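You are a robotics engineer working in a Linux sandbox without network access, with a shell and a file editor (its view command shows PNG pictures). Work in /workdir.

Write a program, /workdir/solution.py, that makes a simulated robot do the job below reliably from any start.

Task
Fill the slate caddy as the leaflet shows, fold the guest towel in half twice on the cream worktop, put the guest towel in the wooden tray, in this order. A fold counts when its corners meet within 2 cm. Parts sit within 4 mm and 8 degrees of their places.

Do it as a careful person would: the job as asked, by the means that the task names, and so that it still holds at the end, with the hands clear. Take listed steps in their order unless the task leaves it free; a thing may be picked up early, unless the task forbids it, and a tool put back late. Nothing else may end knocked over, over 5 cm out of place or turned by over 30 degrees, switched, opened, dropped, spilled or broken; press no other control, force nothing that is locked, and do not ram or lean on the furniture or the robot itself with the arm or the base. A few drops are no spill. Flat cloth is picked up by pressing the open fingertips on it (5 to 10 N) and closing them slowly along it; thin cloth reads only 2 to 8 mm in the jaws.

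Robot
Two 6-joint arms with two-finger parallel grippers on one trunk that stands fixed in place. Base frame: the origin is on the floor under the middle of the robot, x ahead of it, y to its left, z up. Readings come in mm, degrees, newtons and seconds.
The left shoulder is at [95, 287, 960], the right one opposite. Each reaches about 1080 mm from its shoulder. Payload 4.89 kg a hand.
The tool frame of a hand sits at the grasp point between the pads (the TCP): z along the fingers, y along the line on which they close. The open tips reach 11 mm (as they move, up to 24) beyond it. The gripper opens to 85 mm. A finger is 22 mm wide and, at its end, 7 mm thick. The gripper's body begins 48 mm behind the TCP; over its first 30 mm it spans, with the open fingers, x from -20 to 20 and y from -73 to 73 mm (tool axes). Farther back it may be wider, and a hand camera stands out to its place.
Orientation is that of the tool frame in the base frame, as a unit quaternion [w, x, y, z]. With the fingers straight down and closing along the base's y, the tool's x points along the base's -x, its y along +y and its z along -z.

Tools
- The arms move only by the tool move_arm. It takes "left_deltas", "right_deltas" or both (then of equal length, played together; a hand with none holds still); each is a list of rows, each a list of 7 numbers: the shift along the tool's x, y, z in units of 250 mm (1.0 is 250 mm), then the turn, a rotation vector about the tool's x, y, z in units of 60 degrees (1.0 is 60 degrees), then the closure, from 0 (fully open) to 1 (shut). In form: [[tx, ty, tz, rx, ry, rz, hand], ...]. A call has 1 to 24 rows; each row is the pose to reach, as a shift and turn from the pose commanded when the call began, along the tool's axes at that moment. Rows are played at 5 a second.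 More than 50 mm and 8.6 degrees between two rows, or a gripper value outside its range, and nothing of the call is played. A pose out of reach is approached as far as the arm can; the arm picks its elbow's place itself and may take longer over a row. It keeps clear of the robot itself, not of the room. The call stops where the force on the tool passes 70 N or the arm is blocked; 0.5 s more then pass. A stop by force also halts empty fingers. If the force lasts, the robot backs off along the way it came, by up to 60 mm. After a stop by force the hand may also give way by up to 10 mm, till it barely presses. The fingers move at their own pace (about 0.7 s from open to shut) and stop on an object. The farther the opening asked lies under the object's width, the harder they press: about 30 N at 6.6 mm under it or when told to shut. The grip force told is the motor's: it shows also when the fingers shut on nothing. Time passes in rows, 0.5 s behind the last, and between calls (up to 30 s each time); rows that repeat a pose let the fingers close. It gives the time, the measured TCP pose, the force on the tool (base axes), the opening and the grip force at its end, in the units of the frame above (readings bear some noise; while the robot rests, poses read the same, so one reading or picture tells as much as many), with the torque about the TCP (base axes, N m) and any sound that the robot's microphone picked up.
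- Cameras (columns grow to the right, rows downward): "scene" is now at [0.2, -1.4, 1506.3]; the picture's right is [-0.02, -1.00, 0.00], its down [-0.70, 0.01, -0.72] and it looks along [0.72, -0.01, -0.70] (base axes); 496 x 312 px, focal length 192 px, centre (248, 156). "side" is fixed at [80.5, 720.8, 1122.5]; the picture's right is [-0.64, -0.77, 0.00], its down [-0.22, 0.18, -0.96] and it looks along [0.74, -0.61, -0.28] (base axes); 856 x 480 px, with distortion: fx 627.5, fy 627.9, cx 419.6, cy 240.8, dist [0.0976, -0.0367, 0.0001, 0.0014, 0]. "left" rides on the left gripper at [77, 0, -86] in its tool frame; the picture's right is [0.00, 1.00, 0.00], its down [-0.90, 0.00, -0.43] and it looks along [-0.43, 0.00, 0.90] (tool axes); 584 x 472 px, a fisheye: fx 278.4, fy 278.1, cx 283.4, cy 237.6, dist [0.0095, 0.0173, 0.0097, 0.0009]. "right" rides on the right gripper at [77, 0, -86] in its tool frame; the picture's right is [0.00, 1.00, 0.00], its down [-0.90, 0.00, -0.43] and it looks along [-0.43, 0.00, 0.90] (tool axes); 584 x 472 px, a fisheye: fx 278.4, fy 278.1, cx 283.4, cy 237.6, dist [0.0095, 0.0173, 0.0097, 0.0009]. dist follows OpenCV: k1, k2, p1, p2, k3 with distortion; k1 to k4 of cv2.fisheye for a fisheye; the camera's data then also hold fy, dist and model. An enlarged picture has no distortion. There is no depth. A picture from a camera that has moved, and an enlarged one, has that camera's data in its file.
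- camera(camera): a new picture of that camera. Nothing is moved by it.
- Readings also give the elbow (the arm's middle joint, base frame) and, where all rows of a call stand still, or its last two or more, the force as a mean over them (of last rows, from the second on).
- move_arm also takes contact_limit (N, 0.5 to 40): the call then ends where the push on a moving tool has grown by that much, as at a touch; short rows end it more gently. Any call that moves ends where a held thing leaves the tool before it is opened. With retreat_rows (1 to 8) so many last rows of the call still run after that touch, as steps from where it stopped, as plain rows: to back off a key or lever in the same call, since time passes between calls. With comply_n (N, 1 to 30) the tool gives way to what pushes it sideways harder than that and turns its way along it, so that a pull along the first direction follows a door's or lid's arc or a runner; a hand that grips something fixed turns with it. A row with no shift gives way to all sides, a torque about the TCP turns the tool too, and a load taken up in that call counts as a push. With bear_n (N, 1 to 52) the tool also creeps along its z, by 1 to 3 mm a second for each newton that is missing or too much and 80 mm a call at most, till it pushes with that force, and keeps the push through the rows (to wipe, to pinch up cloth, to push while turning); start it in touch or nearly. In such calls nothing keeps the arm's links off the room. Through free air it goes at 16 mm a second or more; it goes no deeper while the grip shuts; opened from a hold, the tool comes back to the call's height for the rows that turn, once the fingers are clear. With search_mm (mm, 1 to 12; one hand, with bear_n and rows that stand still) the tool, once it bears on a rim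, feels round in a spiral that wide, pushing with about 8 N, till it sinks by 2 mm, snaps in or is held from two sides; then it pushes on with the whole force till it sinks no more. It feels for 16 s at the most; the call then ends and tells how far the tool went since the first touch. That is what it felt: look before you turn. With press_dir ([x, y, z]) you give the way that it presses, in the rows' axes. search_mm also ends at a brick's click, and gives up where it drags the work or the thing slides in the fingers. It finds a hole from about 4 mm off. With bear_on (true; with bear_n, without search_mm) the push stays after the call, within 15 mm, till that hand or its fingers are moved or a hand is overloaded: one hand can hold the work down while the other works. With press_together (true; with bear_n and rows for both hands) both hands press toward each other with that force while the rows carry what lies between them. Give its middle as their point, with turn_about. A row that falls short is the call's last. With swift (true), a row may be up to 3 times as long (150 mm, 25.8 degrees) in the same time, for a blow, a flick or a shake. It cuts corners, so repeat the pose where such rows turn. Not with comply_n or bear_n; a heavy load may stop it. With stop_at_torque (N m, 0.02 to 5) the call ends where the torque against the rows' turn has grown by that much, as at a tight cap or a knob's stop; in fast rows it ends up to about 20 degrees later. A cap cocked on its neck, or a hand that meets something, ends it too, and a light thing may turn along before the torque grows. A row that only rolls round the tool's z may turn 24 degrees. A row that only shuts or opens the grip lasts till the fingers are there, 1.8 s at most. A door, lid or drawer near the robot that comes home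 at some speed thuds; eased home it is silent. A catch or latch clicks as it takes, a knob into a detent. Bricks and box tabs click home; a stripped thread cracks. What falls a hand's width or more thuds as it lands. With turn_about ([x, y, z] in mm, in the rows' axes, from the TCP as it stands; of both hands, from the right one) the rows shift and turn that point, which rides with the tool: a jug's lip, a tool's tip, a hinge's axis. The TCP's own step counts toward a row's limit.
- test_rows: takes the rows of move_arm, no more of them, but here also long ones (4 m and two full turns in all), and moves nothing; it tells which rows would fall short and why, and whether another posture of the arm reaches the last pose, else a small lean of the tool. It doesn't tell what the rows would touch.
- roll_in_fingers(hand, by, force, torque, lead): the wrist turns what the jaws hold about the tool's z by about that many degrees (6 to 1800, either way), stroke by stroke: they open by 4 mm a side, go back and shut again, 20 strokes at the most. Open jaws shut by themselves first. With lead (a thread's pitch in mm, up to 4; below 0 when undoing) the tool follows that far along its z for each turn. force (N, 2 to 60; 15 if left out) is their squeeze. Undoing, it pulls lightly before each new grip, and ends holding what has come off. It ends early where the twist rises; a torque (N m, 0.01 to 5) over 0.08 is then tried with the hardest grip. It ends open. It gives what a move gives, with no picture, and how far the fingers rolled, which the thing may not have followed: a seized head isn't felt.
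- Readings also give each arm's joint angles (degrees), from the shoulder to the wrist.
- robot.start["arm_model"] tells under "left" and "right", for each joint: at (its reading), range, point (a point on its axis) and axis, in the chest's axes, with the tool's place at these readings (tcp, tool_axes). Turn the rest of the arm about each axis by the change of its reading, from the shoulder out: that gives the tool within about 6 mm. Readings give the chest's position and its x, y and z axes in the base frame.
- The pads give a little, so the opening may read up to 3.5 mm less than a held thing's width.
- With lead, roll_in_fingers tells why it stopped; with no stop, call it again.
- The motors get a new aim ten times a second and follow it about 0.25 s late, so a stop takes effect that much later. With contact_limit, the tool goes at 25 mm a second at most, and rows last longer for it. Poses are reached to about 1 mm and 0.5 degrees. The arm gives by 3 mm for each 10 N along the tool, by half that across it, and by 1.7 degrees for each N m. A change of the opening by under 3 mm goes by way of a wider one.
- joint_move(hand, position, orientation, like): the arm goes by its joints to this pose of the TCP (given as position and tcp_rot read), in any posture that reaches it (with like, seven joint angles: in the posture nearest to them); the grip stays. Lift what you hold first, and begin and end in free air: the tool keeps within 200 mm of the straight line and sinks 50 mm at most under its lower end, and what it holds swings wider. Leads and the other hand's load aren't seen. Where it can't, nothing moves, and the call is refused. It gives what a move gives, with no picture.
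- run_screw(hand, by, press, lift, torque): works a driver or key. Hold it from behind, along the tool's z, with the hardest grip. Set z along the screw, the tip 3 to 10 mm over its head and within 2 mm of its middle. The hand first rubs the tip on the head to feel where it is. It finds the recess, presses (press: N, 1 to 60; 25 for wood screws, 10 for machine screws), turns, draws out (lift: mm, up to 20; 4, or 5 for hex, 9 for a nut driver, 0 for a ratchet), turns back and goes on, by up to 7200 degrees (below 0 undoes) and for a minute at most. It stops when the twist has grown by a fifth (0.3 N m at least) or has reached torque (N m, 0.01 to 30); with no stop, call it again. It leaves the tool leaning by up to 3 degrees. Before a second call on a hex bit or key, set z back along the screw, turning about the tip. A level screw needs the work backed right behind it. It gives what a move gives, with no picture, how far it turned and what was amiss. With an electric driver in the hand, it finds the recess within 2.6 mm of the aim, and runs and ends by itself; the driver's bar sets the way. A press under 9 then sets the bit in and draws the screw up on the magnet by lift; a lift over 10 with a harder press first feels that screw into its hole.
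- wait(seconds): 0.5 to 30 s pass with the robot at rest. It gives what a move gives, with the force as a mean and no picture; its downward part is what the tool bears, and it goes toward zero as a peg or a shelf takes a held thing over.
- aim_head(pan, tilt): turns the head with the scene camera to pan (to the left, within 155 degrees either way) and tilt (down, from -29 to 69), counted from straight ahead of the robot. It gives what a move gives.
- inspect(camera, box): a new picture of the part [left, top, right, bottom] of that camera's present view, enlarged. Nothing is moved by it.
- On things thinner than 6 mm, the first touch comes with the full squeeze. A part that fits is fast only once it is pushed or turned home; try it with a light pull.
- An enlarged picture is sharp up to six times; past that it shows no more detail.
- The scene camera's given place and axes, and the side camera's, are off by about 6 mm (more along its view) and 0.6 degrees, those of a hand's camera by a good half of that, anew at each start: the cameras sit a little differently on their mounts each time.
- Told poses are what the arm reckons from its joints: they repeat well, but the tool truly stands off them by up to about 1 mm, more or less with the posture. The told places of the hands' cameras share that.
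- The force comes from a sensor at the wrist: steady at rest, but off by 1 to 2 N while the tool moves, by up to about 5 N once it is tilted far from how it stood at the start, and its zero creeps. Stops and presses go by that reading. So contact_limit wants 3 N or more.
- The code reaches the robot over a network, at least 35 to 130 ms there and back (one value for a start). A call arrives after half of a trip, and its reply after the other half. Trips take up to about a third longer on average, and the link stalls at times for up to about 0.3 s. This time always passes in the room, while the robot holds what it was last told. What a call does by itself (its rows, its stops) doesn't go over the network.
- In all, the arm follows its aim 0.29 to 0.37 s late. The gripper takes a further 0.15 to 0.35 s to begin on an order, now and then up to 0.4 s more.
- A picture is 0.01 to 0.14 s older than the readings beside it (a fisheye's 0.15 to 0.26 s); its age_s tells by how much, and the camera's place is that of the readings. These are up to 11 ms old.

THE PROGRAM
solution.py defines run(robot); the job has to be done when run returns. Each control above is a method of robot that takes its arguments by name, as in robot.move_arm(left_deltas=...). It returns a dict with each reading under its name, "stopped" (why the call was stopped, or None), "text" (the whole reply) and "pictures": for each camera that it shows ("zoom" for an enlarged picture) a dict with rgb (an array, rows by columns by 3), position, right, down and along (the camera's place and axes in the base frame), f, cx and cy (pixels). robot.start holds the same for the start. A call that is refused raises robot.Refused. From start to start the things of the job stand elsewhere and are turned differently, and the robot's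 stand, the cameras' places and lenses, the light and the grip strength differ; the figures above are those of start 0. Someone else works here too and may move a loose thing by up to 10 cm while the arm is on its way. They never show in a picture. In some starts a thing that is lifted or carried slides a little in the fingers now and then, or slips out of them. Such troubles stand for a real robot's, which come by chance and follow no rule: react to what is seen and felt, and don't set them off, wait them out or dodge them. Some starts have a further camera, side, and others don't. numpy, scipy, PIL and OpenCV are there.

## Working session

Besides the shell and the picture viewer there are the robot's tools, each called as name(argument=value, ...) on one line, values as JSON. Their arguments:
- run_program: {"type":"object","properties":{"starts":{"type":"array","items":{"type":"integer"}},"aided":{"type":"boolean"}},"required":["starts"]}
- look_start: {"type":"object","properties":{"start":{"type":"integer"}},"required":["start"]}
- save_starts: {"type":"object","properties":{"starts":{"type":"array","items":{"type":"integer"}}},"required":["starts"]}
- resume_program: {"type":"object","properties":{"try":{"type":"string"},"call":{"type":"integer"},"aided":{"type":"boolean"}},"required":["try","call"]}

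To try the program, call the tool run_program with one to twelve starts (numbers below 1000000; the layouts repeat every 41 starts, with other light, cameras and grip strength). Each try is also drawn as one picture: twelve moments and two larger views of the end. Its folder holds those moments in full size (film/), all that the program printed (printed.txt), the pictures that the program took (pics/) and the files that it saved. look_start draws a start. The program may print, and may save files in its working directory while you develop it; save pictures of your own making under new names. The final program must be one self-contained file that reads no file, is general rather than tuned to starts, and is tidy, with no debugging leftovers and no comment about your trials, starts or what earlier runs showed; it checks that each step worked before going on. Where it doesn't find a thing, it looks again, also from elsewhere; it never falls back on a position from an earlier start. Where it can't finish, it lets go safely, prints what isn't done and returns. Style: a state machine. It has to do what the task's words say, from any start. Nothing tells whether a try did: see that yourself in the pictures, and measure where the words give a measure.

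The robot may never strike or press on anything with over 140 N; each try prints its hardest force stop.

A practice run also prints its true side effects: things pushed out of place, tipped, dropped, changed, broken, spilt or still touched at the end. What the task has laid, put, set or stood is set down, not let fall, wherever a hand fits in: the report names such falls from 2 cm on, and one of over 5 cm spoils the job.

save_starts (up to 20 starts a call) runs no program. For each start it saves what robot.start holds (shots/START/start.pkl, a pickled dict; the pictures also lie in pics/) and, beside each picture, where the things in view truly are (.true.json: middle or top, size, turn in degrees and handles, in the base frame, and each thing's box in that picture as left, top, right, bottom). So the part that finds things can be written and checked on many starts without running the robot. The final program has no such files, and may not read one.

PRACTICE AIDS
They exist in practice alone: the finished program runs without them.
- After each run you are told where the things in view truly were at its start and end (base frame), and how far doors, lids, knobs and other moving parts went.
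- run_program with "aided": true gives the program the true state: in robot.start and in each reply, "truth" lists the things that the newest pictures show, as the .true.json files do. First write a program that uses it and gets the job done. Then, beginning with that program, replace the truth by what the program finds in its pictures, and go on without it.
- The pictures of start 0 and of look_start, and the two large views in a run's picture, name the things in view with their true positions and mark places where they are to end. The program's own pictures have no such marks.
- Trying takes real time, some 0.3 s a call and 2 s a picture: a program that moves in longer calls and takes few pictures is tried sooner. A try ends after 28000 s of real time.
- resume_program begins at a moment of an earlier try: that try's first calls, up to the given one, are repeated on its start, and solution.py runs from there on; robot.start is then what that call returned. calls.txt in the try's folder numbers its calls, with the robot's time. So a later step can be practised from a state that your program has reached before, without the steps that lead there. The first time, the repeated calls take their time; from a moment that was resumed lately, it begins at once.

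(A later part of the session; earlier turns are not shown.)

```bash
cd /workdir/dev; cat h_spread.py
```

```text
# ----------------------------------------------------------------------------
# States: picking the towel up and taking its next corner in the air
# ----------------------------------------------------------------------------

HANG_Z = 1255.0
WATCH_WAYS, WATCH_HEIGHTS = (10.0, 42.0, 74.0, 105.0), (HANG_Z - 90, HANG_Z - 220)
ONE_LAYER = 3.75
OTHER = {"left": "right", "right": "left"}


class Hanging(Filling):
    """One hand lets the towel hang from a corner, and the other takes the next corner along the short edge."""

    holder, flap = "right", None
    tried_spots, misses = (), 0

    @property
    def front(self):
        return self.worktop.front

    @property
    def free_strip(self):
        """The right and the left bound of the bare worktop between the tray and the caddy."""
        corners = np.array([(-0.5, -0.5, 0), (-0.5, 0.5, 0), (0.5, -0.5, 0), (0.5, 0.5, 0)])
        return (self.tray.world(corners * self.tray.size)[:, 1].max(),
                self.caddy.world(corners * self.caddy.size)[:, 1].min())

    @property
    def fold_y(self):
        right, left = self.free_strip
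        return min(right + TOWEL_WIDTH / 2 + 45, (right + left) / 2)

    def has_cloth(self, *hands):
        return all(self.arms.aim[hand].gap == 0 and self.arms.width(hand) > 1.2 for hand in hands)

    def move(self, goals, **options):
        stopped = self.arms.move(goals, **options)
        if stopped:
            raise Trouble(stopped)

    def set_gap(self, gap, *hands):
        self.arms.move({hand: self.arms.aim[hand].but(gap=gap) for hand in hands})

    def pinch(self, hand, pose, press, rows, drift=0.0):
        """Presses the open fingers on the cloth under the pose and shuts them along it; a drift keeps one in place."""
        arms = self.arms
        arms.move({hand: pose.lifted(TABLE_Z + 8)}, contact_limit=4)
        arms.move({hand: arms.aim[hand].moved(drift).but(gap=0)}, rows=rows, bear_n=press,
                  press_dir=(arms.aim[hand].R.T @ -UP).tolist())
        S.st('pinch') #dev

    def pinch_pose(self, spot, closing):
        """The nearer hand, and its pose over this spot of cloth with the fingers closing along this way."""
        hand = "right" if dist(spot, ARM_BASE["right"][:2]) < 50 + dist(spot, ARM_BASE["left"][:2]) else "left"
        pose = Pose(at(spot, TABLE_Z + 10), unwound(hand, spot, bearing(closing) - 90, 180), gap=50)
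        return hand, within_reach(hand, pose).lifted(805)

    def tip_pose(self, tip):
        return self.pinch_pose((tip.p + 14 * tip.inward)[:2], across(tip.inward))

    def is_free(self, pose):
        points = hand_points(pose.lifted(TABLE_Z + 24))
        return pose.p[0] > self.front + 10 and all(thing.room(points).min() > 3 for thing in self.things())

    def pinch_up(self, hand, pose):
        """Pinches the cloth under the pose and lifts it a little. Returns whether it is held."""
        now = self.arms.aim[hand]
        pose = pose.but(yaw=now.yaw + wrap(pose.yaw - now.yaw, 180))
        self.move({hand: [pose.lifted(850), pose]})
        self.pinch(hand, pose, 7, 3)
        self.move({hand: self.arms.aim[hand].moved(UP * 40)}, step=20)
        if not self.has_cloth(hand):
            self.set_gap(50, hand)
            return False
        self.take_up(hand)
        return True

    def take_up(self, hand):
        """Notes that this hand has begun to lift the towel."""
        self.holder, self.folds, self.stowed, self.tried_spots, self.misses = hand, 0, False, (), 0

    def was_tried(self, spot):
        return any(dist(spot[:2], other[:2]) < 30 for other in self.tried_spots)

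    def pick_towel(self):
        """Pinches the towel at a sharp, free tip that is far from its bulk and in easy reach."""
        view = self.overlook()
        outline = lying_outline(view, TABLE_Z + 10)
        S.keep('heap',view); S.tw('heap') #dev
        tips = [outline.tip(index, 30) for index in outline.tips(30, 135)]
        tips = [tip for tip in tips if self.is_free(self.tip_pose(tip)[1]) and not self.was_tried(tip.p)]
        if not tips:
            return self.pull_towel_out
        bulk = outline.points.mean(axis=0)
        tip = max(tips, key=lambda tip: dist(tip.p, bulk) - tip.angle - dist(tip.p, ARM_BASE["right"]) / 4)
        hand, pose = self.tip_pose(tip)
        self.travel({hand: within_reach(hand, pose.lifted(880))})
        view = self.eyes.hand(hand)
        outline = lying_outline(view, TABLE_Z + 10)
        S.keep('heap close',view) #dev
        close = min((outline.tip(index, 30) for index in outline.tips(30, 150)),
                    key=lambda other: dist(other.p, tip.p), default=None)
        note('tip',tip.p,tip.angle,close and (close.p,close.angle),'nearest true',min(dist(c[:2],(close or tip).p[:2]) for c in S.own())) #dev
        self.tried_spots += (tip.p,)
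        if close is None or dist(close.p, tip.p) > 35 or self.tip_pose(close)[0] != hand:
            return self.pick_towel
        return self.raise_towel if self.pinch_up(*self.tip_pose(close)) else self.pick_towel

    def pull_towel_out(self):
        """Takes a towel that offers no free corner by its middle, to lay it out anew."""
        view = self.overlook()
        flat = lying_outline(view, TABLE_Z + 15).flat.astype(np.float32)
        S.keep('heap',view); S.tw('to pull out') #dev
        (x0, y0), (x1, y1) = flat.min(axis=0), flat.max(axis=0)
        spots = sorted(np.mgrid[max(x0, self.front + 25):x1:12, y0:y1:12].reshape(2, -1).T,
                       key=lambda spot: -cv2.pointPolygonTest(flat, spot.tolist(), True))
        for spot in spots[:60]:
            hand, pose = self.pinch_pose(spot, heading(90))
            in_tray = np.all(np.abs(self.tray.own(pose.p)[:2]) < self.tray.size[:2] / 2 - 45)
            if (in_tray or self.is_free(pose)) and not self.was_tried(spot):
                self.tried_spots += (spot,)
                self.travel({hand: within_reach(hand, pose.lifted(880))})
                return self.drop_towel if self.pinch_up(hand, pose) else self.pull_towel_out
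        self.tried_spots = ()
        raise Trouble("the towel cannot be pinched where it lies")

    def hanging_pose(self, hand, yaw):
        right, left = self.free_strip
        p = np.array([self.front + 75, min(left - 90, 20 if hand == "left" else max(right + 60, -150)), HANG_Z])
        return within_reach(hand, Pose(p, outward(hand, p), gap=0)).but(yaw=yaw)

    def raise_towel(self):
        hand, now = self.holder, self.arms.aim[self.holder]
        top = self.hanging_pose(hand, now.yaw)
        self.move({hand: [within_reach(hand, now.toward(top, 0.5).lifted(1030)), top]}, step=35)
        return self.seek_flap

    def go_round(self, pose, **options):
        """Takes the free hand to the pose on an arc round the hanging towel."""
        free, axis = OTHER[self.holder], self.arms.aim[self.holder].p[:2]
        now = self.arms.aim[free]
        steps = int(abs(pose.yaw - now.yaw) / 36) + 1
        way = [now.toward(pose, k / steps) for k in range(1, steps)]
        way = [step.but(p=at(axis + 200 * unit(step.p[:2] - axis), step.p[2])) for step in way]
        self.move({free: way + [pose]}, **options)

    def watch_corners(self, way, z):
        """Looks level at the hanging towel. Returns the camera's place and the side corners, once they are at rest."""
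        free, top = OTHER[self.holder], self.arms.aim[self.holder].p
        ahead = heading(way * INWARD[free])
        self.go_round(Pose(at(top[:2] - 190 * ahead, z), way * INWARD[free], 68 * ahead), hold=2)
        before = []
        for _ in range(4):
            view = self.eyes.hand(free)
            corners = side_corners(hanging_outline(view, top), top)
            S.keep('hang',view); S.nb(self,view,corners,way) #dev
            if not corners or any(dist(a.p, b.p) < 4 for a in corners for b in before):
                break
            before = corners
            self.arms.wait(0.5)
        return view.origin, corners

    def sight_flap(self, first_way):
        """Goes round the towel till views from two heights show the corner next to the held one, and returns it."""
        top = self.arms.aim[self.holder].p
        for way in sorted(WATCH_WAYS, key=lambda way: abs(way - first_way)):
            first, second = sorted(WATCH_HEIGHTS, key=lambda z: abs(z - self.arms.aim[OTHER[self.holder]].p[2]))
            eye, corners = self.watch_corners(way, first)
            if corners:
                other_eye, others = self.watch_corners(way, second)
                flaps = [Flap((eye, other_eye), (a, b)) for a in corners for b in others]
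                for f in flaps: note('   flap',f.p-top,'d',dist(f.p,top),'doubt',f.doubt,'dir',bearing(f.edge),'slope',np.degrees(np.arcsin(f.edge[2])),'err',S.near(f.p)) #dev
                flaps = [flap for flap in flaps if flap.fits_under(top)]
                if flaps:
                    return max(flaps, key=lambda flap: flap.p[2])
        return None

    def flap_pose(self, flap):
        """The free hand's pose with its fingers round the flap, or None if the flap is turned too far from it."""
        free, direction = OTHER[self.holder], bearing(flap.edge)
        gap = np.interp(dist(flap.p[:2], self.arms.aim[self.holder].p[:2]), (50, 70), (32, 46))
        for way in sorted(np.arange(0, 106, 5) * INWARD[free], key=lambda way: abs(wrap(way - direction))):
            pose = Pose(flap.p + 12 * UP, way, 66 * heading(way), gap)
            pose = pose.backed(-2).moved(10 * pose.R[:, 1] * (pose.R[:, 1] @ flap.edge))
            if abs(wrap(way - direction)) < 30 and reachable(free, pose, pose.backed(90)):
                return pose
        return None

    def turn_towel(self, turns):
        """Turns the hanging towel gently by the first of these angles that the wrist allows, and returns that angle."""
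        hand, now = self.holder, self.arms.aim[self.holder]
        angle = next(angle for angle in (*turns, 0.0) if reachable(hand, now.but(yaw=now.yaw + angle), spare=0.0))
        shares = (1 - np.cos(np.linspace(0, np.pi, min(int(abs(angle) / 4.5) + 4, 25))[1:])) / 2
        self.arms.play({hand: [now.but(yaw=now.yaw + share * angle) for share in shares]})
        return angle

    def seek_flap(self):
        """Turns the towel till the next corner stands out toward the free hand."""
        side, way, blanks = INWARD[OTHER[self.holder]], WATCH_WAYS[0], 0
        for _ in range(6):
            if blanks == 3 or not self.has_cloth(self.holder):
                break
            self.flap = self.sight_flap(way)
            if self.flap is None:
                blanks += 1
                self.turn_towel((65.0, -150.0))
                way = side * self.arms.aim[OTHER[self.holder]].yaw
            elif self.flap_pose(self.flap):
                return self.take_flap
            else:
                direction = bearing(self.flap.edge)
                turns = [side * aim - direction + lap for aim in (25, 90) for lap in (-360, 0, 360)]
                way = (side * (direction + self.turn_towel(sorted(turns, key=abs))) + 110) % 180 - 20
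        return self.drop_towel

    def take_flap(self):
        """Closes the free hand on the flap, and makes sure that it holds a single layer."""
        free, pose = OTHER[self.holder], self.flap_pose(self.flap)
        self.go_round(pose.backed(90))
        self.move({free: pose}, step=30)
        self.set_gap(0, free)
        S.snap(); note('TAKE way',pose.yaw,'w',self.arms.width(free),'corner in tool',S.near(self.arms.aim[free].p,self.arms.aim[free].R)) #dev
        if not self.has_cloth(free) or self.arms.width(free) > ONE_LAYER:
            self.move({free: [pose, pose.backed(100)]}, step=30)
            self.misses += 1
            if self.misses > 1:
                return self.drop_towel
            self.turn_towel((150.0, -150.0))
            return self.seek_flap
        self.holder = free
        return self.untwist_towel

    def drop_towel(self):
        """Draws the hanging towel in over the worktop's edge, so that its lowest corner trails flat, and lays it down."""
        arms = self.arms
        holding = [hand for hand in (self.holder, OTHER[self.holder]) if self.has_cloth(hand)][:1]
        for hand in HANDS:
            if hand not in holding:
                self.set_gap(46, hand)
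                self.park(hand)
        for hand in holding:
            self.holder, (right, left) = hand, self.free_strip
            first, last = (right + 130, left - 120) if hand == "right" else (left - 140, right + 110)

            def pose(x, y, z):
                return within_reach(hand, Pose([self.front + x, y, z], outward(hand, (self.front + x, y)), gap=0))

            lifted = within_reach(hand, arms.aim[hand].lifted(max(arms.aim[hand].p[2], 1000)))
            self.move({hand: [lifted, pose(-70, first, HANG_Z)]}, step=30, hold=6)
            top = arms.aim[hand].p
            view = self.eyes.zoom(top - 250 * UP, 900)
            length = np.clip(top[2] - hanging_outline(view, top).points[:, 2].min(), 260, 490)
            note('drop length',length,'true',top[2]-S.own()[:,2].min()); S.keep('drop',view) #dev
            height, pull = TABLE_Z + length - 125, 110 + 0.27 * length
            self.move({hand: [pose(-70, first, height), pose(pull, first, height),
                              pose(pull + 5, last, (height + 770) / 2), pose(180, last, 790)]}, step=25)
            self.set_gap(60, hand)
        self.folds = 0
        return self.examine_towel


# ----------------------------------------------------------------------------
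# States: laying the towel flat and taking it up by a short edge
# ----------------------------------------------------------------------------

SPREAD_Z = 1190.0
HEM_OVERHANG = 29.0


class Spreading(Hanging):
    """Corners are slid over the worktop's front edge, where the fingers can clamp them without rolling them."""

    off_centre = 0.0
    corners = ()

    def spread_pose(self, hand, p, twist=90.0):
        """The pose at which the hand holds its corner with the towel hanging across the robot's view."""
        middle = outward(hand, p)
        return within_reach(hand, Pose(p, np.clip(twist * INWARD[hand], middle - 162, middle + 162), gap=0))

    def abreast(self, span, x=60.0, z=SPREAD_Z, twist=90.0):
        """Both hands' poses so far apart, x beyond the worktop's edge; the twist is that of the older grip."""
        return {hand: self.spread_pose(hand, [self.front + x, self.fold_y - span / 2 * INWARD[hand], z],
                                       90.0 if hand == self.holder else twist) for hand in HANDS}

    @property
    def span(self):
        return dist(self.arms.aim["left"].p, self.arms.aim["right"].p)

    def draw_taut(self, slack, twist=90.0):
        """Draws the held edge taut from this span on. Returns the towel's right and left bounds, from the top down."""
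        self.move(self.abreast(slack, twist=twist), step=25, hold=3)
        for hand, span in zip(HANDS, (slack + 45, 340)):
            if self.arms.move({hand: self.abreast(span, twist=twist)[hand]}, contact_limit=3):
                break
        S.st('stretched %.0f'%self.span) #dev
        if not self.has_cloth(*HANDS):
            raise Trouble("the towel slipped from the fingers")
        self.move(self.abreast(self.span - 6, twist=twist), step=15, hold=5)
        top = np.array([self.front + 60, self.fold_y, SPREAD_Z])
        view = self.eyes.zoom(top - 150 * UP, 720)
        S.keep('spread',view); S.tw('spread'); note('true ears',[S.near(self.arms.aim[h].p,self.arms.aim[h].R) for h in HANDS]) #dev
        points = hanging_outline(view, top, heading(0)).points
        levels = [points[abs(SPREAD_Z - depth - points[:, 2]) < 8, 1] for depth in range(45, 350, 50)]
        note('widths',twist,[np.ptp(l) if len(l) else 0 for l in levels]) #dev
        return np.array([(level.min(), level.max()) if len(level) else (0, 0) for level in levels])

    def untwist_towel(self):
        """Finds the twist of the older grip at which the towel hangs widest, and lays it down so."""
        widths = {}
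        for twist in (90.0, 180.0, -90.0, -180.0):
            widths[twist] = np.diff(self.draw_taut(175, twist))[2:].mean()
            if widths[twist] > 245 and self.span > 220:
                break
            self.move(self.abreast(165, twist=twist), step=25)
        else:
            twist = max(widths, key=widths.get)
            self.draw_taut(175, twist)
        return self.lay_flat(twist)

    def lay_flat(self, twist=90.0):
        """Draws the towel in over the worktop's edge with both hands and lets it go."""
        span = self.span
        self.move(self.abreast(span, -35, SPREAD_Z, twist), step=15, hold=5)
        way = [self.abreast(span, x, z, twist) for x, z in ((-35, 1060), (80, 1060), (265, 985), (305, 800))]
        self.move({hand: [poses[hand] for poses in way] for hand in HANDS}, step=22, hold=1)
        self.set_gap(50, *HANDS)
        return self.examine_towel

    def examine_towel(self):
        """Goes on from as far as the towel has been folded, or by the best corners that it offers."""
        if self.folds:
            return self.check_fold
        view = self.overlook()
        corners = [corner for corner in lying_outline(view, TABLE_Z + 3).flat_corners()
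                   if corner.p[0] < self.front + 170 and not self.was_tried(corner.p)]
        S.keep('lying',view); S.tw('lying'); note('flat corners',[(c.p[:2],c.angle,bearing(c.inward),S.near(c.p)) for c in corners]) #dev
        hems = [pair for pair in permutations(corners, 2) if is_hem(*pair)]
        lone = [(corner,) for corner in corners if corner.inward[0] > 0.3]
        for self.corners in hems + sorted(lone, key=lambda one: one[0].p[0] - 100 * one[0].inward[0]):
            tip, away, goal = self.way_to_edge()
            if -4 < tip[0] - goal[0] < 5 and abs(tip[1] - goal[1]) < 25 and abs(bearing(away)) < (2 if hems else 18):
                return self.clamp_corners
            if self.is_free(self.slide_pose(tip + 80 * away, away)[1]):
                return self.slide_corners
        return self.pick_towel

    def way_to_edge(self):
        """The middle of the chosen corners, the way from there into the cloth, and where that middle is to go."""
        tip = np.mean([corner.p[:2] for corner in self.corners], axis=0)
        if len(self.corners) == 1:
            return tip, self.corners[0].inward[:2], np.array([self.front - HEM_OVERHANG - 3, tip[1]])
        away = across(unit(self.corners[1].p - self.corners[0].p))
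        return tip, away, np.array([self.front - HEM_OVERHANG, self.fold_y])

    def slide_pose(self, spot, away):
        hand = min(HANDS, key=lambda hand: dist(spot, ARM_BASE[hand][:2]))
        return hand, within_reach(hand, Pose(at(spot, 795), bearing(away)))

    def slide(self, tip, away, goal, inset):
        """Presses open fingers on the cloth so far in from the tip, and slides it till the tip is at the goal, square."""
        hand, pose = self.slide_pose(tip + inset * away, away)
        self.travel({hand: pose})
        self.arms.move({hand: pose.lifted(TABLE_Z + 5)}, contact_limit=5)
        now, shift = self.arms.aim[hand], goal + (inset, 0) - pose.p[:2]
        self.move({hand: now.moved(at(shift + 4 * unit(shift), 0)).but(yaw=0)}, step=12, rows=3, hold=1, bear_n=6,
                  press_dir=(now.R.T @ -UP).tolist())
        S.st('slid') #dev
        self.move({hand: self.arms.aim[hand].moved(UP * 40)}, step=20)

    def slide_corners(self):
        self.slide(*self.way_to_edge(), inset=80)
        return self.examine_towel

    def clamp(self, hand, pose):
        """Brings the fingers from the front round what overhangs, and shuts them. Returns the width that they hold."""
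        before = within_reach(hand, pose.moved([-45, 0, 3]))
        self.move({hand: [within_reach(hand, before.lifted(880)), before]})
        if self.arms.move({hand: pose}, contact_limit=8):
            note('clamp touched',self.arms.aim[hand].p-pose.p) #dev
            self.move({hand: self.arms.aim[hand].moved([-3, 0, 0])})
        self.set_gap(0, hand)
        S.snap(); S.st('clamp'); note('clamped',S.near(self.arms.aim[hand].p,self.arms.aim[hand].R)) #dev
        return self.arms.width(hand)

    def clamp_corners(self):
        """Clamps the overhanging corners, each a single layer, and lifts the towel by them."""
        hands = HANDS if len(self.corners) == 2 else (OTHER[self.holder],)
        self.travel({hand: READY[hand].but(gap=40) for hand in hands})
        for hand, corner in zip(hands, self.corners):
            y = corner.p[1] + 14 * INWARD[hand] * (len(hands) - 1)
            pose = Pose([min(corner.p[0] + 6, self.front - 22), y, TABLE_Z + 17], 90 * INWARD[hand], (55, 0), 40)
            if not 1.2 < self.clamp(hand, pose) < ONE_LAYER:
                self.tried_spots += (corner.p,)
                return self.put_towel_down
        self.take_up(hands[0])
        way = (((-2, 0, 30), 52), ((50, 0, 120), 25), ((110, 0, 240), 0))
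        self.move({hand: [within_reach(hand, self.arms.aim[hand].moved(shift).but(lean=(lean, 0))) for shift, lean in way]
                   for hand in hands}, step=25)
        return self.stretch_towel if len(hands) == 2 else self.raise_towel

    def stretch_towel(self):
        """Checks that the towel hangs flat from its short edge, and measures how it lies between the hands."""
        bounds = self.draw_taut(220)
        if self.span < 225 or np.abs(np.diff(bounds) - TOWEL_WIDTH).max() > 16:
            return self.lay_flat
        self.off_centre = np.clip(bounds[0].mean() - self.fold_y, -10, 10)
        note('off centre',self.off_centre) #dev
        return self.lay_towel
```

```bash
cd /workdir/dev; cat i_fold.py i_job.py x_log.py r_all.py r_towel.py mk.sh
```

```text
# ----------------------------------------------------------------------------
# States: folding the towel and putting it in the tray
# ----------------------------------------------------------------------------

HALF_LENGTH, HALF_WIDTH = 200.0, 140.0
OVERHANG = 23.0


class Sheet:
    """The folded towel as the head sees it: the four straight edges of its outline, and where they meet."""

    def __init__(self, view, height):
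        low, high = (lying_outline(view, TABLE_Z + z).flat for z in (2, height))
        away = heading(wrap(cv2.minAreaRect(low.astype(np.float32))[2], 90))
        edges = {}
        for name, out in (("near", -away), ("far", away), ("left", across(away)), ("right", -across(away))):
            flat = high if name == "far" else low
            depth, along = flat @ out, flat @ across(out)
            points = flat[(depth > depth.mean()) & (np.abs(along - (along.max() + along.min()) / 2) < 0.36 * np.ptp(along))]
            edges[name] = straight_line(points)
        self.corners = {hand: crossing(edges["near"], edges[hand]) for hand in HANDS}
        self.far_corners = {hand: crossing(edges["far"], edges[hand]) for hand in HANDS}
        self.near = np.mean(list(self.corners.values()), axis=0)
        self.along = unit(self.corners["left"] - self.corners["right"])
        self.away = -across(self.along)
        self.widths = np.array([dist(*corners.values()) for corners in (self.corners, self.far_corners)])
        self.lengths = np.array([dist(self.corners[hand], self.far_corners[hand]) for hand in HANDS])
        self.roughness = max(scatter for _, _, scatter in edges.values())

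    @property
    def skew(self):
        return bearing(self.away)


class Folding(Spreading):
    """The towel is folded with its corners over the worktop's front edge, where level fingers can clamp them."""

    hems = sheet = None

    def see_towel(self):
        """Finds the lying towel, wherever it is, and returns a closer view of it."""
        view = self.eyes.zoom(lying_outline(self.overlook(), TABLE_Z).points.mean(axis=0), 480)
        S.keep('sheet%d'%self.folds,view); S.tw('sheet') #dev
        return view

    def fold_anew(self):
        self.folds = 0
        return self.pull_towel_out

    def sweep(self, *places, **options):
        """Moves both hands with the towel between them; a place holds an x and y for each hand, and a height."""
        self.move({hand: [self.spread_pose(hand, at(xy[hand], z)) for xy, z in places] for hand in HANDS}, **options)
        if not self.has_cloth(*HANDS):
            raise Trouble("the towel slipped from the fingers")

    def in_line(self, x):
        return {hand: (self.front + x, self.arms.aim[hand].p[1]) for hand in HANDS}

    def lay_towel(self):
        """Draws the towel's lower half out on the worktop and finds its two corners."""
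        self.sweep((self.in_line(10), SPREAD_Z), step=12, hold=5)
        self.sweep(*[(self.in_line(x), z) for x, z in ((20, 1160), (100, 1135), (160, 1100), (265, 985))], step=22, hold=3)
        view = self.eyes.zoom(np.array([self.front + 60, self.fold_y, TABLE_Z]), 480)
        S.keep('laid',view); S.tw('laid') #dev
        outline = lying_outline(view, TABLE_Z + 2)
        corners = {hand: outline.corner_near(self.in_line(35)[hand], 60) for hand in HANDS}
        note('hems',[c and (c.p,c.angle) for c in corners.values()]) #dev
        if None in corners.values() or abs(dist(*(corner.p for corner in corners.values())) - TOWEL_WIDTH) > 14:
            return self.stretch_towel
        self.hems = {hand: corner.p[:2] for hand, corner in corners.items()}
        return self.fold_lengthwise

    def fold_lengthwise(self):
        """Brings the held corners back onto the lying ones. Let go, a corner falls over by what the fingers held."""
        shift = np.mean([self.hems[hand][1] - self.arms.aim[hand].p[1] for hand in HANDS]) - self.off_centre
        ends = {hand: np.array([self.hems[hand][0] + 30, self.arms.aim[hand].p[1] + shift]) for hand in HANDS}
        self.sweep(*[({hand: end + (x, 0) for hand, end in ends.items()}, z)
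                     for x, z in ((195, 960), (105, 890), (35, 820), (0, 783))], step=22, hold=2)
        S.snap(); S.tw('held down') #dev
        self.set_gap(40, *HANDS)
        self.move({hand: self.arms.aim[hand].moved([-20, 0, 45]) for hand in HANDS}, step=15)
        self.folds = 1
        return self.check_fold

    def is_neat(self, sheet):
        """Whether the outline is that of the towel folded so many times; corners that are apart make it larger or askew."""
        width = TOWEL_WIDTH + 5 if self.folds == 1 else HALF_WIDTH
        return (max(abs(sheet.widths - width)) < 18 and -25 < min(sheet.lengths) - HALF_LENGTH
                and max(sheet.lengths) - HALF_LENGTH < 18 and sheet.roughness < 5)

    def misplacement(self, sheet):
        """How far the towel's near left corner is from its place before the worktop's edge."""
        return np.array([self.front - OVERHANG, self.fold_y + TOWEL_WIDTH / 2]) - sheet.corners["left"]

    def check_fold(self):
        self.sheet = sheet = Sheet(self.see_towel(), 15 * self.folds)
        note('sheet',list(sheet.corners.values()),list(sheet.far_corners.values()),'w',sheet.widths,'l',sheet.lengths,'skew',sheet.skew,'rough',sheet.roughness) #dev
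        if not self.is_neat(sheet):
            return self.fold_anew
        x, y = self.misplacement(sheet)
        if self.folds == 1 and -3 < x < 10 and abs(y) < 20 and abs(sheet.skew) < 1.5:
            return self.fold_across
        if self.folds == 2 and -6 < x < 16 and abs(y) < 40 and abs(sheet.skew) < 10:
            return self.stow_towel
        return self.slide_towel

    def slide_towel(self):
        """Slides the folded towel square to the worktop's edge, with its corners over it."""
        sheet = self.sheet
        self.slide(sheet.near, sheet.away, sheet.corners["left"] + self.misplacement(sheet) - (0, sheet.widths[0] / 2), 100)
        return self.check_fold

    def fold_ways(self, near, far, corner, edge):
        """The arcs on which the two hands take the right edge over onto the left one, which runs from this corner."""
        sheet = self.sheet
        starts = (np.array([self.front - 28, sheet.corners["right"][1] + 14]),
                  sheet.corners["right"] + 183 * sheet.away + 33 * sheet.along)
        ends = (starts[0] + corner - sheet.corners["right"] + (4, -22), corner + 168 * edge - 66 * across(edge))
        ways = {near: [], far: []}
        for angle in (0, 20, 45, 70, 90, 110, 135, 160, 180):
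            (cos, sin), share = heading(angle), angle / 180
            clamp, pinch = (start + (end - start) * (1 - cos) / 2 for start, end in zip(starts, ends))
            ways[near].append(Pose(at(clamp, TABLE_Z + 3 + 100 * sin + 23 * share), angle - 90, (86, 0), 0))
            ways[far].append(within_reach(far, Pose(at(pinch, TABLE_Z + 35 + 80 * sin + 16 * share), 0, (0, 3), 0)))
        return ways

    def fold_across(self):
        """One hand clamps the two right corners, the other pinches the first fold's end, and both turn the half over."""
        arms, corner, edge = self.arms, self.sheet.corners["left"], self.sheet.away
        near, far = max((HANDS, HANDS[::-1]), key=lambda hands: min(
            clearance(*poses) for poses in zip(*map(self.fold_ways(*hands, corner, edge).get, HANDS))))
        ways = self.fold_ways(near, far, corner, edge)
        note('near',near,[clearance(*poses) for poses in zip(*map(ways.get, HANDS))]) #dev
        drift = at(18 * self.sheet.along, 0)
        pinch = ways[far][0].but(gap=44).moved(-drift)
        self.travel({far: pinch.lifted(790), near: READY[near].but(gap=44)})
        if not self.clamp_layers(near, ways[near][0].but(gap=44)):
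            return self.check_fold
        self.pinch(far, pinch, 10, 5, drift)
        if not self.has_cloth(*HANDS):
            return self.put_towel_down
        self.move({hand: way[1:5] for hand, way in ways.items()}, step=20, hold=2)
        view = self.eyes.zoom(at(corner + (80, -80), TABLE_Z), 480)
        S.st('top'); S.keep('top',view); S.tw('top') #dev
        seen = lying_outline(view, TABLE_Z + 2).corner_near(corner, 30, 150)
        note('lying corner',corner,seen and (seen.p,seen.edges,seen.lengths)) #dev
        if seen:
            ways = self.fold_ways(near, far, seen.p[:2], max(seen.edges, key=lambda edge: edge[0])[:2])
        self.move({hand: way[5:] for hand, way in ways.items()}, step=20, hold=2)
        S.st('down'); S.keep('down',self.eyes.zoom(np.array([self.front + 80, self.fold_y, TABLE_Z]), 480)); S.tw('down') #dev
        self.folds = 2
        self.set_gap(36, far)
        self.move({far: [arms.aim[far].moved(shift) for shift in ((0, 12, 15), (0, 22, 60), (0, 22, 140))]}, step=25)
        self.park(far)
        self.move({near: arms.aim[near].moved(UP * 6).but(gap=22)}, rows=2)
        return self.check_fold

    def clamp_layers(self, hand, pose):
        """Clamps the overhanging corners of the folded towel. Returns whether the fingers hold them all."""
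        if self.clamp(hand, pose) > 3.2 * self.folds:
            return True
        self.set_gap(pose.gap, hand)
        return False

    def over_tray(self, x, y, z):
        """The right hand's pose so far along and across the tray, with the towel that it holds in line with the tray."""
        angle = wrap(bearing(self.tray.R[:, 0]), 180)
        p = self.tray.p[:2] + x * heading(angle) + y * across(heading(angle))
        return within_reach("right", Pose(at(p, z), 90 + angle, 78 * heading(angle), 0), spare=0.0)

    def stow_towel(self):
        """Clamps the four corners and lifts the towel with level fingers, so that its layers do not shift."""
        pose = Pose([self.front - 28, self.sheet.corners["left"][1] - 20, TABLE_Z + 10], 90, (86, 0), 60)
        self.travel({"right": READY["right"].but(gap=pose.gap)})
        if not self.clamp_layers("right", pose):
            return self.check_fold
        pose = pose.but(lean=(78, 0), gap=0)
        self.move({"right": [pose.moved(shift) for shift in ((5, 0, 40), (45, 0, 120), (130, 0, 190), (170, 0, 235))]},
                  step=20)
        return self.carry_towel

    def carry_towel(self):
        """Takes the towel over the tray, and makes sure that the tray is still there."""
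        start = self.arms.aim["right"]
        track([self.eyes.zoom(self.tray.p, 700)], self.tray, self.things())
        self.move({"right": self.over_tray(100, 5, 985)}, step=25, hold=4)
        view, before = self.eyes.zoom(self.tray.p, 700), self.tray.p
        trust = track([view], self.tray, self.things())
        note('tray',trust,dist(before,self.tray.p),S.err(self.tray),self.arms.width('right')); S.keep('over',view) #dev
        if not self.has_cloth("right"):
            return self.put_towel_down
        if dist(before, self.tray.p) > 10:
            self.move({"right": start}, step=25)
            return self.carry_towel
        return self.lay_in_tray

    def lay_in_tray(self):
        """Lays the towel down from its far end on, which hangs right under the held corners."""
        way = ((85, 5, 945), (45, 18, 910), (-40, 40, 850), (-90, 48, 810), (-103, 50, 793))
        self.move({"right": [self.over_tray(*place) for place in way]}, step=15, hold=2)
        S.st('in'); S.keep('in',self.eyes.zoom(self.tray.p, 480)); S.tw('in') #dev
        self.set_gap(28, "right")
        return self.check_tray

    def check_tray(self):
        """Checks that the towel has kept its folded size and that the tray's rim shows all round it."""
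        view = self.see_towel()
        outline = lying_outline(view, TABLE_Z + 20)
        width, length = sorted(cv2.minAreaRect(outline.flat.astype(np.float32))[1])
        wood = patches(grown(view.coloured("tray"), -1), join=20) or [np.zeros((1, 2))]
        rim = cv2.convexHull(wood[0].astype(np.float32))
        inside = np.mean([cv2.pointPolygonTest(rim, pixel, True) > -6 for pixel in view.project(outline.points).tolist()])
        note('in tray',width,length,inside) #dev
        self.stowed = inside > 0.85 and abs(width - HALF_WIDTH) < 28 and -20 < length - HALF_LENGTH < 50
        return self.check_caddy if self.stowed else self.fold_anew

    def put_towel_down(self):
        """Frees the hands: a towel that hangs is laid out, and one that lies is let go."""
        if any(self.has_cloth(hand) and self.arms.aim[hand].p[2] > 880 for hand in HANDS):
            return self.drop_towel
        self.set_gap(44, *HANDS)
        self.park()
        return self.examine_towel


# ----------------------------------------------------------------------------
# The state machine
# ----------------------------------------------------------------------------

MOST_VISITS = {"survey": 4, "take_stock": 15, "examine_towel": 45, "pick_towel": 12, "seek_flap": 20, "lay_towel": 9,
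               "check_fold": 24, "carry_towel": 8, "check_caddy": 6, "recover": 12}


class Job(Folding):
    """Each state is a method that does one step, checks it and returns the next state."""

    def run(self):
        state, visits = self.survey, Counter()
        state = S.first(self, state) #dev
        while state:
            name = state.__name__
            if S.enter(self, name): return #dev
            visits[name] += 1
            if visits[name] > MOST_VISITS.get(name, 30):
                self.give_up()
                return
            try:
                state = state()
            except Exception as trouble:
                note('EXC',traceback.format_exc()[-500:]) #dev
                print(f"{name}: {trouble}")
                state = self.recover

    def recover(self):
        for hand in HANDS:
            self.arms.resync(hand)
        if not self.surveyed:
            return self.survey
        return self.recover_part if self.part else self.put_towel_down

    def give_up(self):
        """Puts down what is held, takes the hands away and tells what is not done."""
        try:
            if self.part and self.grip and self.arms.aim[FILLER].gap == 0 and self.holding():
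                self.stand_part()
            elif self.surveyed and self.put_towel_down() == self.drop_towel:
                self.drop_towel()
            self.park()
        except Exception as trouble:
            print(f"The hands could not be cleared: {trouble}")
        undone = [f"the {part.name} is not in the caddy" for part in self.parts if part not in self.seated]
        undone += ["the towel is not folded twice"] * (self.folds < 2) + ["the towel is not in the tray"] * (not self.stowed)
        print("Not done: " + ("; ".join(undone) or "the last check of the caddy") + ".")


def run(robot):
    Job(robot).run()

import time, pickle, builtins, traceback
_LOG=open('log.txt','a')
def _f(v):
    if isinstance(v,(float,np.floating)): return f'{v:.2f}' if abs(v)<10 else f'{v:.1f}'
    if isinstance(v,(np.ndarray,list,tuple)): return '['+' '.join(_f(x) for x in v)+']'
    return str(v)
def note(*a): builtins.print(f"[{S.n} {S.r['t']:.0f}s]",*map(_f,a),file=_LOG,flush=True)
TN={'caddy':'slate caddy','tray':'wooden tray','soap':'guest soap'}
class Spy:
    def __init__(s,robot):
        s._r=robot; s.start=robot.start; s.Refused=robot.Refused; s.truth={}; s._note(robot.start); s.n=0; s.t0=time.time(); s.k=0; s.last=None
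    def _note(s,r):
        for t in r.get('truth') or []: s.truth[t['name']]=t
        if 'left_position' in r: s.r=r
        return r
    def __getattr__(s,k):
        f=getattr(s._r,k)
        def g(**a):
            r=s._note(f(**a)); s.n+=1
            if r.get('stopped') and 'changed by as much' not in r['stopped']: note('  STOP',r['stopped'][:200])
            if 'ound' in r.get('text','') and 'sound' in r: note('  SOUND',r.get('sound'))
            return r
        return g
    def err(s,t):
        T=t.name!='tray' and s.truth.get(TN.get(t.name,t.name)) or s.truth.get('mini '+t.name)
        if t.p is None: return 'none'
        if not T: return '@'+_f(t.middle)+('' if t.standing else ' lying')
        return 'e'+_f(t.middle-T['centre']+[0,0,-0.5*(t.size[2]%2 and isinstance(t,Bottle))])+('' if isinstance(t,Bottle) else f" y{wrap(bearing(t.R[:,1])-T['yaw'],180):.1f}")+(f" TILT{T['tilt']}" if T['tilt'] else '')+('' if t.standing else ' lying')
    def keep(s,tag,v,yes=True):
        if not yes: return
        s.k+=1
        d={k:x for k,x in vars(v).items() if k in('rgb','told_origin','told_axes','focal','middle','fisheye','size','area')}
        pickle.dump(dict(tag=tag,view=d,error=v.camera.error,white=v.camera.white,screens=[(x.p,x.radii) for x in v.screens],truth=dict(s.truth),n=s.n,
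            aim={h:vars(s.job.arms.measured(h)) for h in HANDS},things={t.name:(t.p,t.R) for t in s.job.things()}),open(f'v{s.k:03d}.pkl','wb'))
    def first(s,J,state): return state if s.start.get('t',1)<0.01 else restore(J)
    def enter(s,J,name):
        note('STATE',name); snapshot(J,name)
        return name in STOP or s.r['t']>T_MAX
    def own(s): return np.array(s.truth['guest towel']['own_corners']) if 'guest towel' in s.truth else np.zeros((4,3))
    def st(s,tag=''):
        r=s.r; note(tag,*[f"{h[0]} {np.round(r[h+'_position']).astype(int).tolist()} F{r[h+'_force']} w{r[h+'_grip_width']}" for h in HANDS])
    def tw(s,tag=''):
        if 'guest towel' not in s.truth: return
        t=s.truth['guest towel']; note('    towel',tag,np.array(t['own_corners']).astype(int).tolist(),'open',t['lies_open'],'top',t['top_z'])
    def snap(s):
        if s.truth: s.camera(camera='scene')
    def near(s,p,R=np.eye(3)):
        C=s.own(); k=np.argmin(np.linalg.norm(C-p,axis=1)); return f"c{k}"+_f(np.round((C[k]-p)@R).astype(int))
    def nb(s,J,view,corners,way):
        H=J.arms.aim[J.holder]; C=s.own(); k=np.argmin(np.linalg.norm(C-H.p,axis=1)); B=C[3-k]; d=B-H.p
        e=[np.linalg.norm(np.cross(unit(c.p-view.origin),B-view.origin)) for c in corners]
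        note(f'  look yaw {H.yaw:.0f}/{way:.0f} holds c{k}@{dist(C[k],H.p):.0f} B r{np.hypot(*d[:2]):.0f} az{bearing(d):.0f} dz{d[2]:.0f}',*[f"{'B' if x<15 else 'x'}(e{x:.0f} d{H.p[2]-c.p[2]:.0f} a{c.angle:.0f} s{np.degrees(np.arcsin(c.edges[:,2].min())):.0f})" for x,c in zip(e,corners)])
def _plain(v):
    if isinstance(v,Thing): return ('T',v.name)
    if isinstance(v,(Pose,Grip,Flap,Sheet)): return ('O',type(v).__name__,{k:_plain(x) for k,x in vars(v).items()})
    if isinstance(v,dict): return ('D',{k:_plain(x) for k,x in v.items()})
    if isinstance(v,list): return ('L',[_plain(x) for x in v])
    if callable(v): return ('M',v.__name__)
    return ('V',v)
def _unplain(J,v,T):
    k=v[0]
    if k=='T': return T[v[1]]
    if k=='O':
        c=globals()[v[1]]; o=c.__new__(c); vars(o).update({a:_unplain(J,x,T) for a,x in v[2].items()}); return o
    if k=='D': return {a:_unplain(J,x,T) for a,x in v[1].items()}
    if k=='L': return [_unplain(J,x,T) for x in v[1]]
    if k=='M': return getattr(J,v[1])
    return v[1]
def snapshot(J,name):
    d=dict(state=name,n=S.n,t=S.r['t'],pos=[S.r[h+'_position'] for h in HANDS],truth=S.truth,
        attrs={k:_plain(v) for k,v in vars(J).items() if k not in('robot','arms','eyes') and not callable(v)},aim=_plain(J.arms.aim),
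        things={t.name:(t.p,t.R) for t in (J.caddy,J.tray,J.leaflet,J.worktop,*J.parts)},
        cams={k:(c.error,c.white) for k,c in J.eyes.cameras.items()},area=J.eyes.area)
    pickle.dump(d,open(f'snap_{S.n:04d}.pkl','wb'))
def restore(J):
    import glob
    J.arms.wait(0.5); r=S.r; pos=np.array([r[h+'_position'] for h in HANDS]); best=None
    for f in glob.glob('/workdir/runs/*/snap_*.pkl'):
        d=pickle.load(open(f,'rb')); e=np.abs(pos-d['pos']).sum()+abs(r['t']-0.7-d['t'])
        if best is None or e<best[0]: best=(e,f,d)
    e,f,d=best; S.n=d['n']+1; S.truth=d['truth']; note('RESUME',f,e,d['state'])
    T={t.name:t for t in (J.caddy,J.tray,J.leaflet,J.worktop,*J.parts)}
    for n,(p,R) in d['things'].items(): T[n].p,T[n].R=p,R
    for k,v in d['attrs'].items(): setattr(J,k,_unplain(J,v,T))
    for k,(e,w) in d['cams'].items(): J.eyes.cameras[k].error,J.eyes.cameras[k].white=e,w
    J.eyes.area=d['area']; J.arms.aim=_unplain(J,d['aim'],T)
    if J.seated: J.settle_seated()
    J.eyes.wide=J.eyes.view('scene',S.camera(camera='scene')['pictures']['scene'])
    return getattr(J,d['state'])

STOP=(); T_MAX=800
def run(robot):
    global S
    S=Spy(robot); J=Job(S); S.job=J
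    J.run(); note('end',time.time()-S.t0)

STOP=('check_caddy',); T_MAX=330
def run(robot):
    global S
    S=Spy(robot); J=Job(S); S.job=J
    J.choose_part=J.pick_towel; J.read_leaflet=J.note_parts=lambda v:None; Job.part=None
    J.run(); note('end',time.time()-S.t0)
#!/bin/bash
# mk.sh runner [extra...]: development build
cd /workdir/dev; cat a_base.py b_view.py c_shapes.py d_find.py f_grip.py g_caddy.py $(ls h_*.py i_*.py 2>/dev/null) x_log.py "$@" > ../solution.py; python3 -m py_compile ../solution.py && wc -l ../solution.py
```

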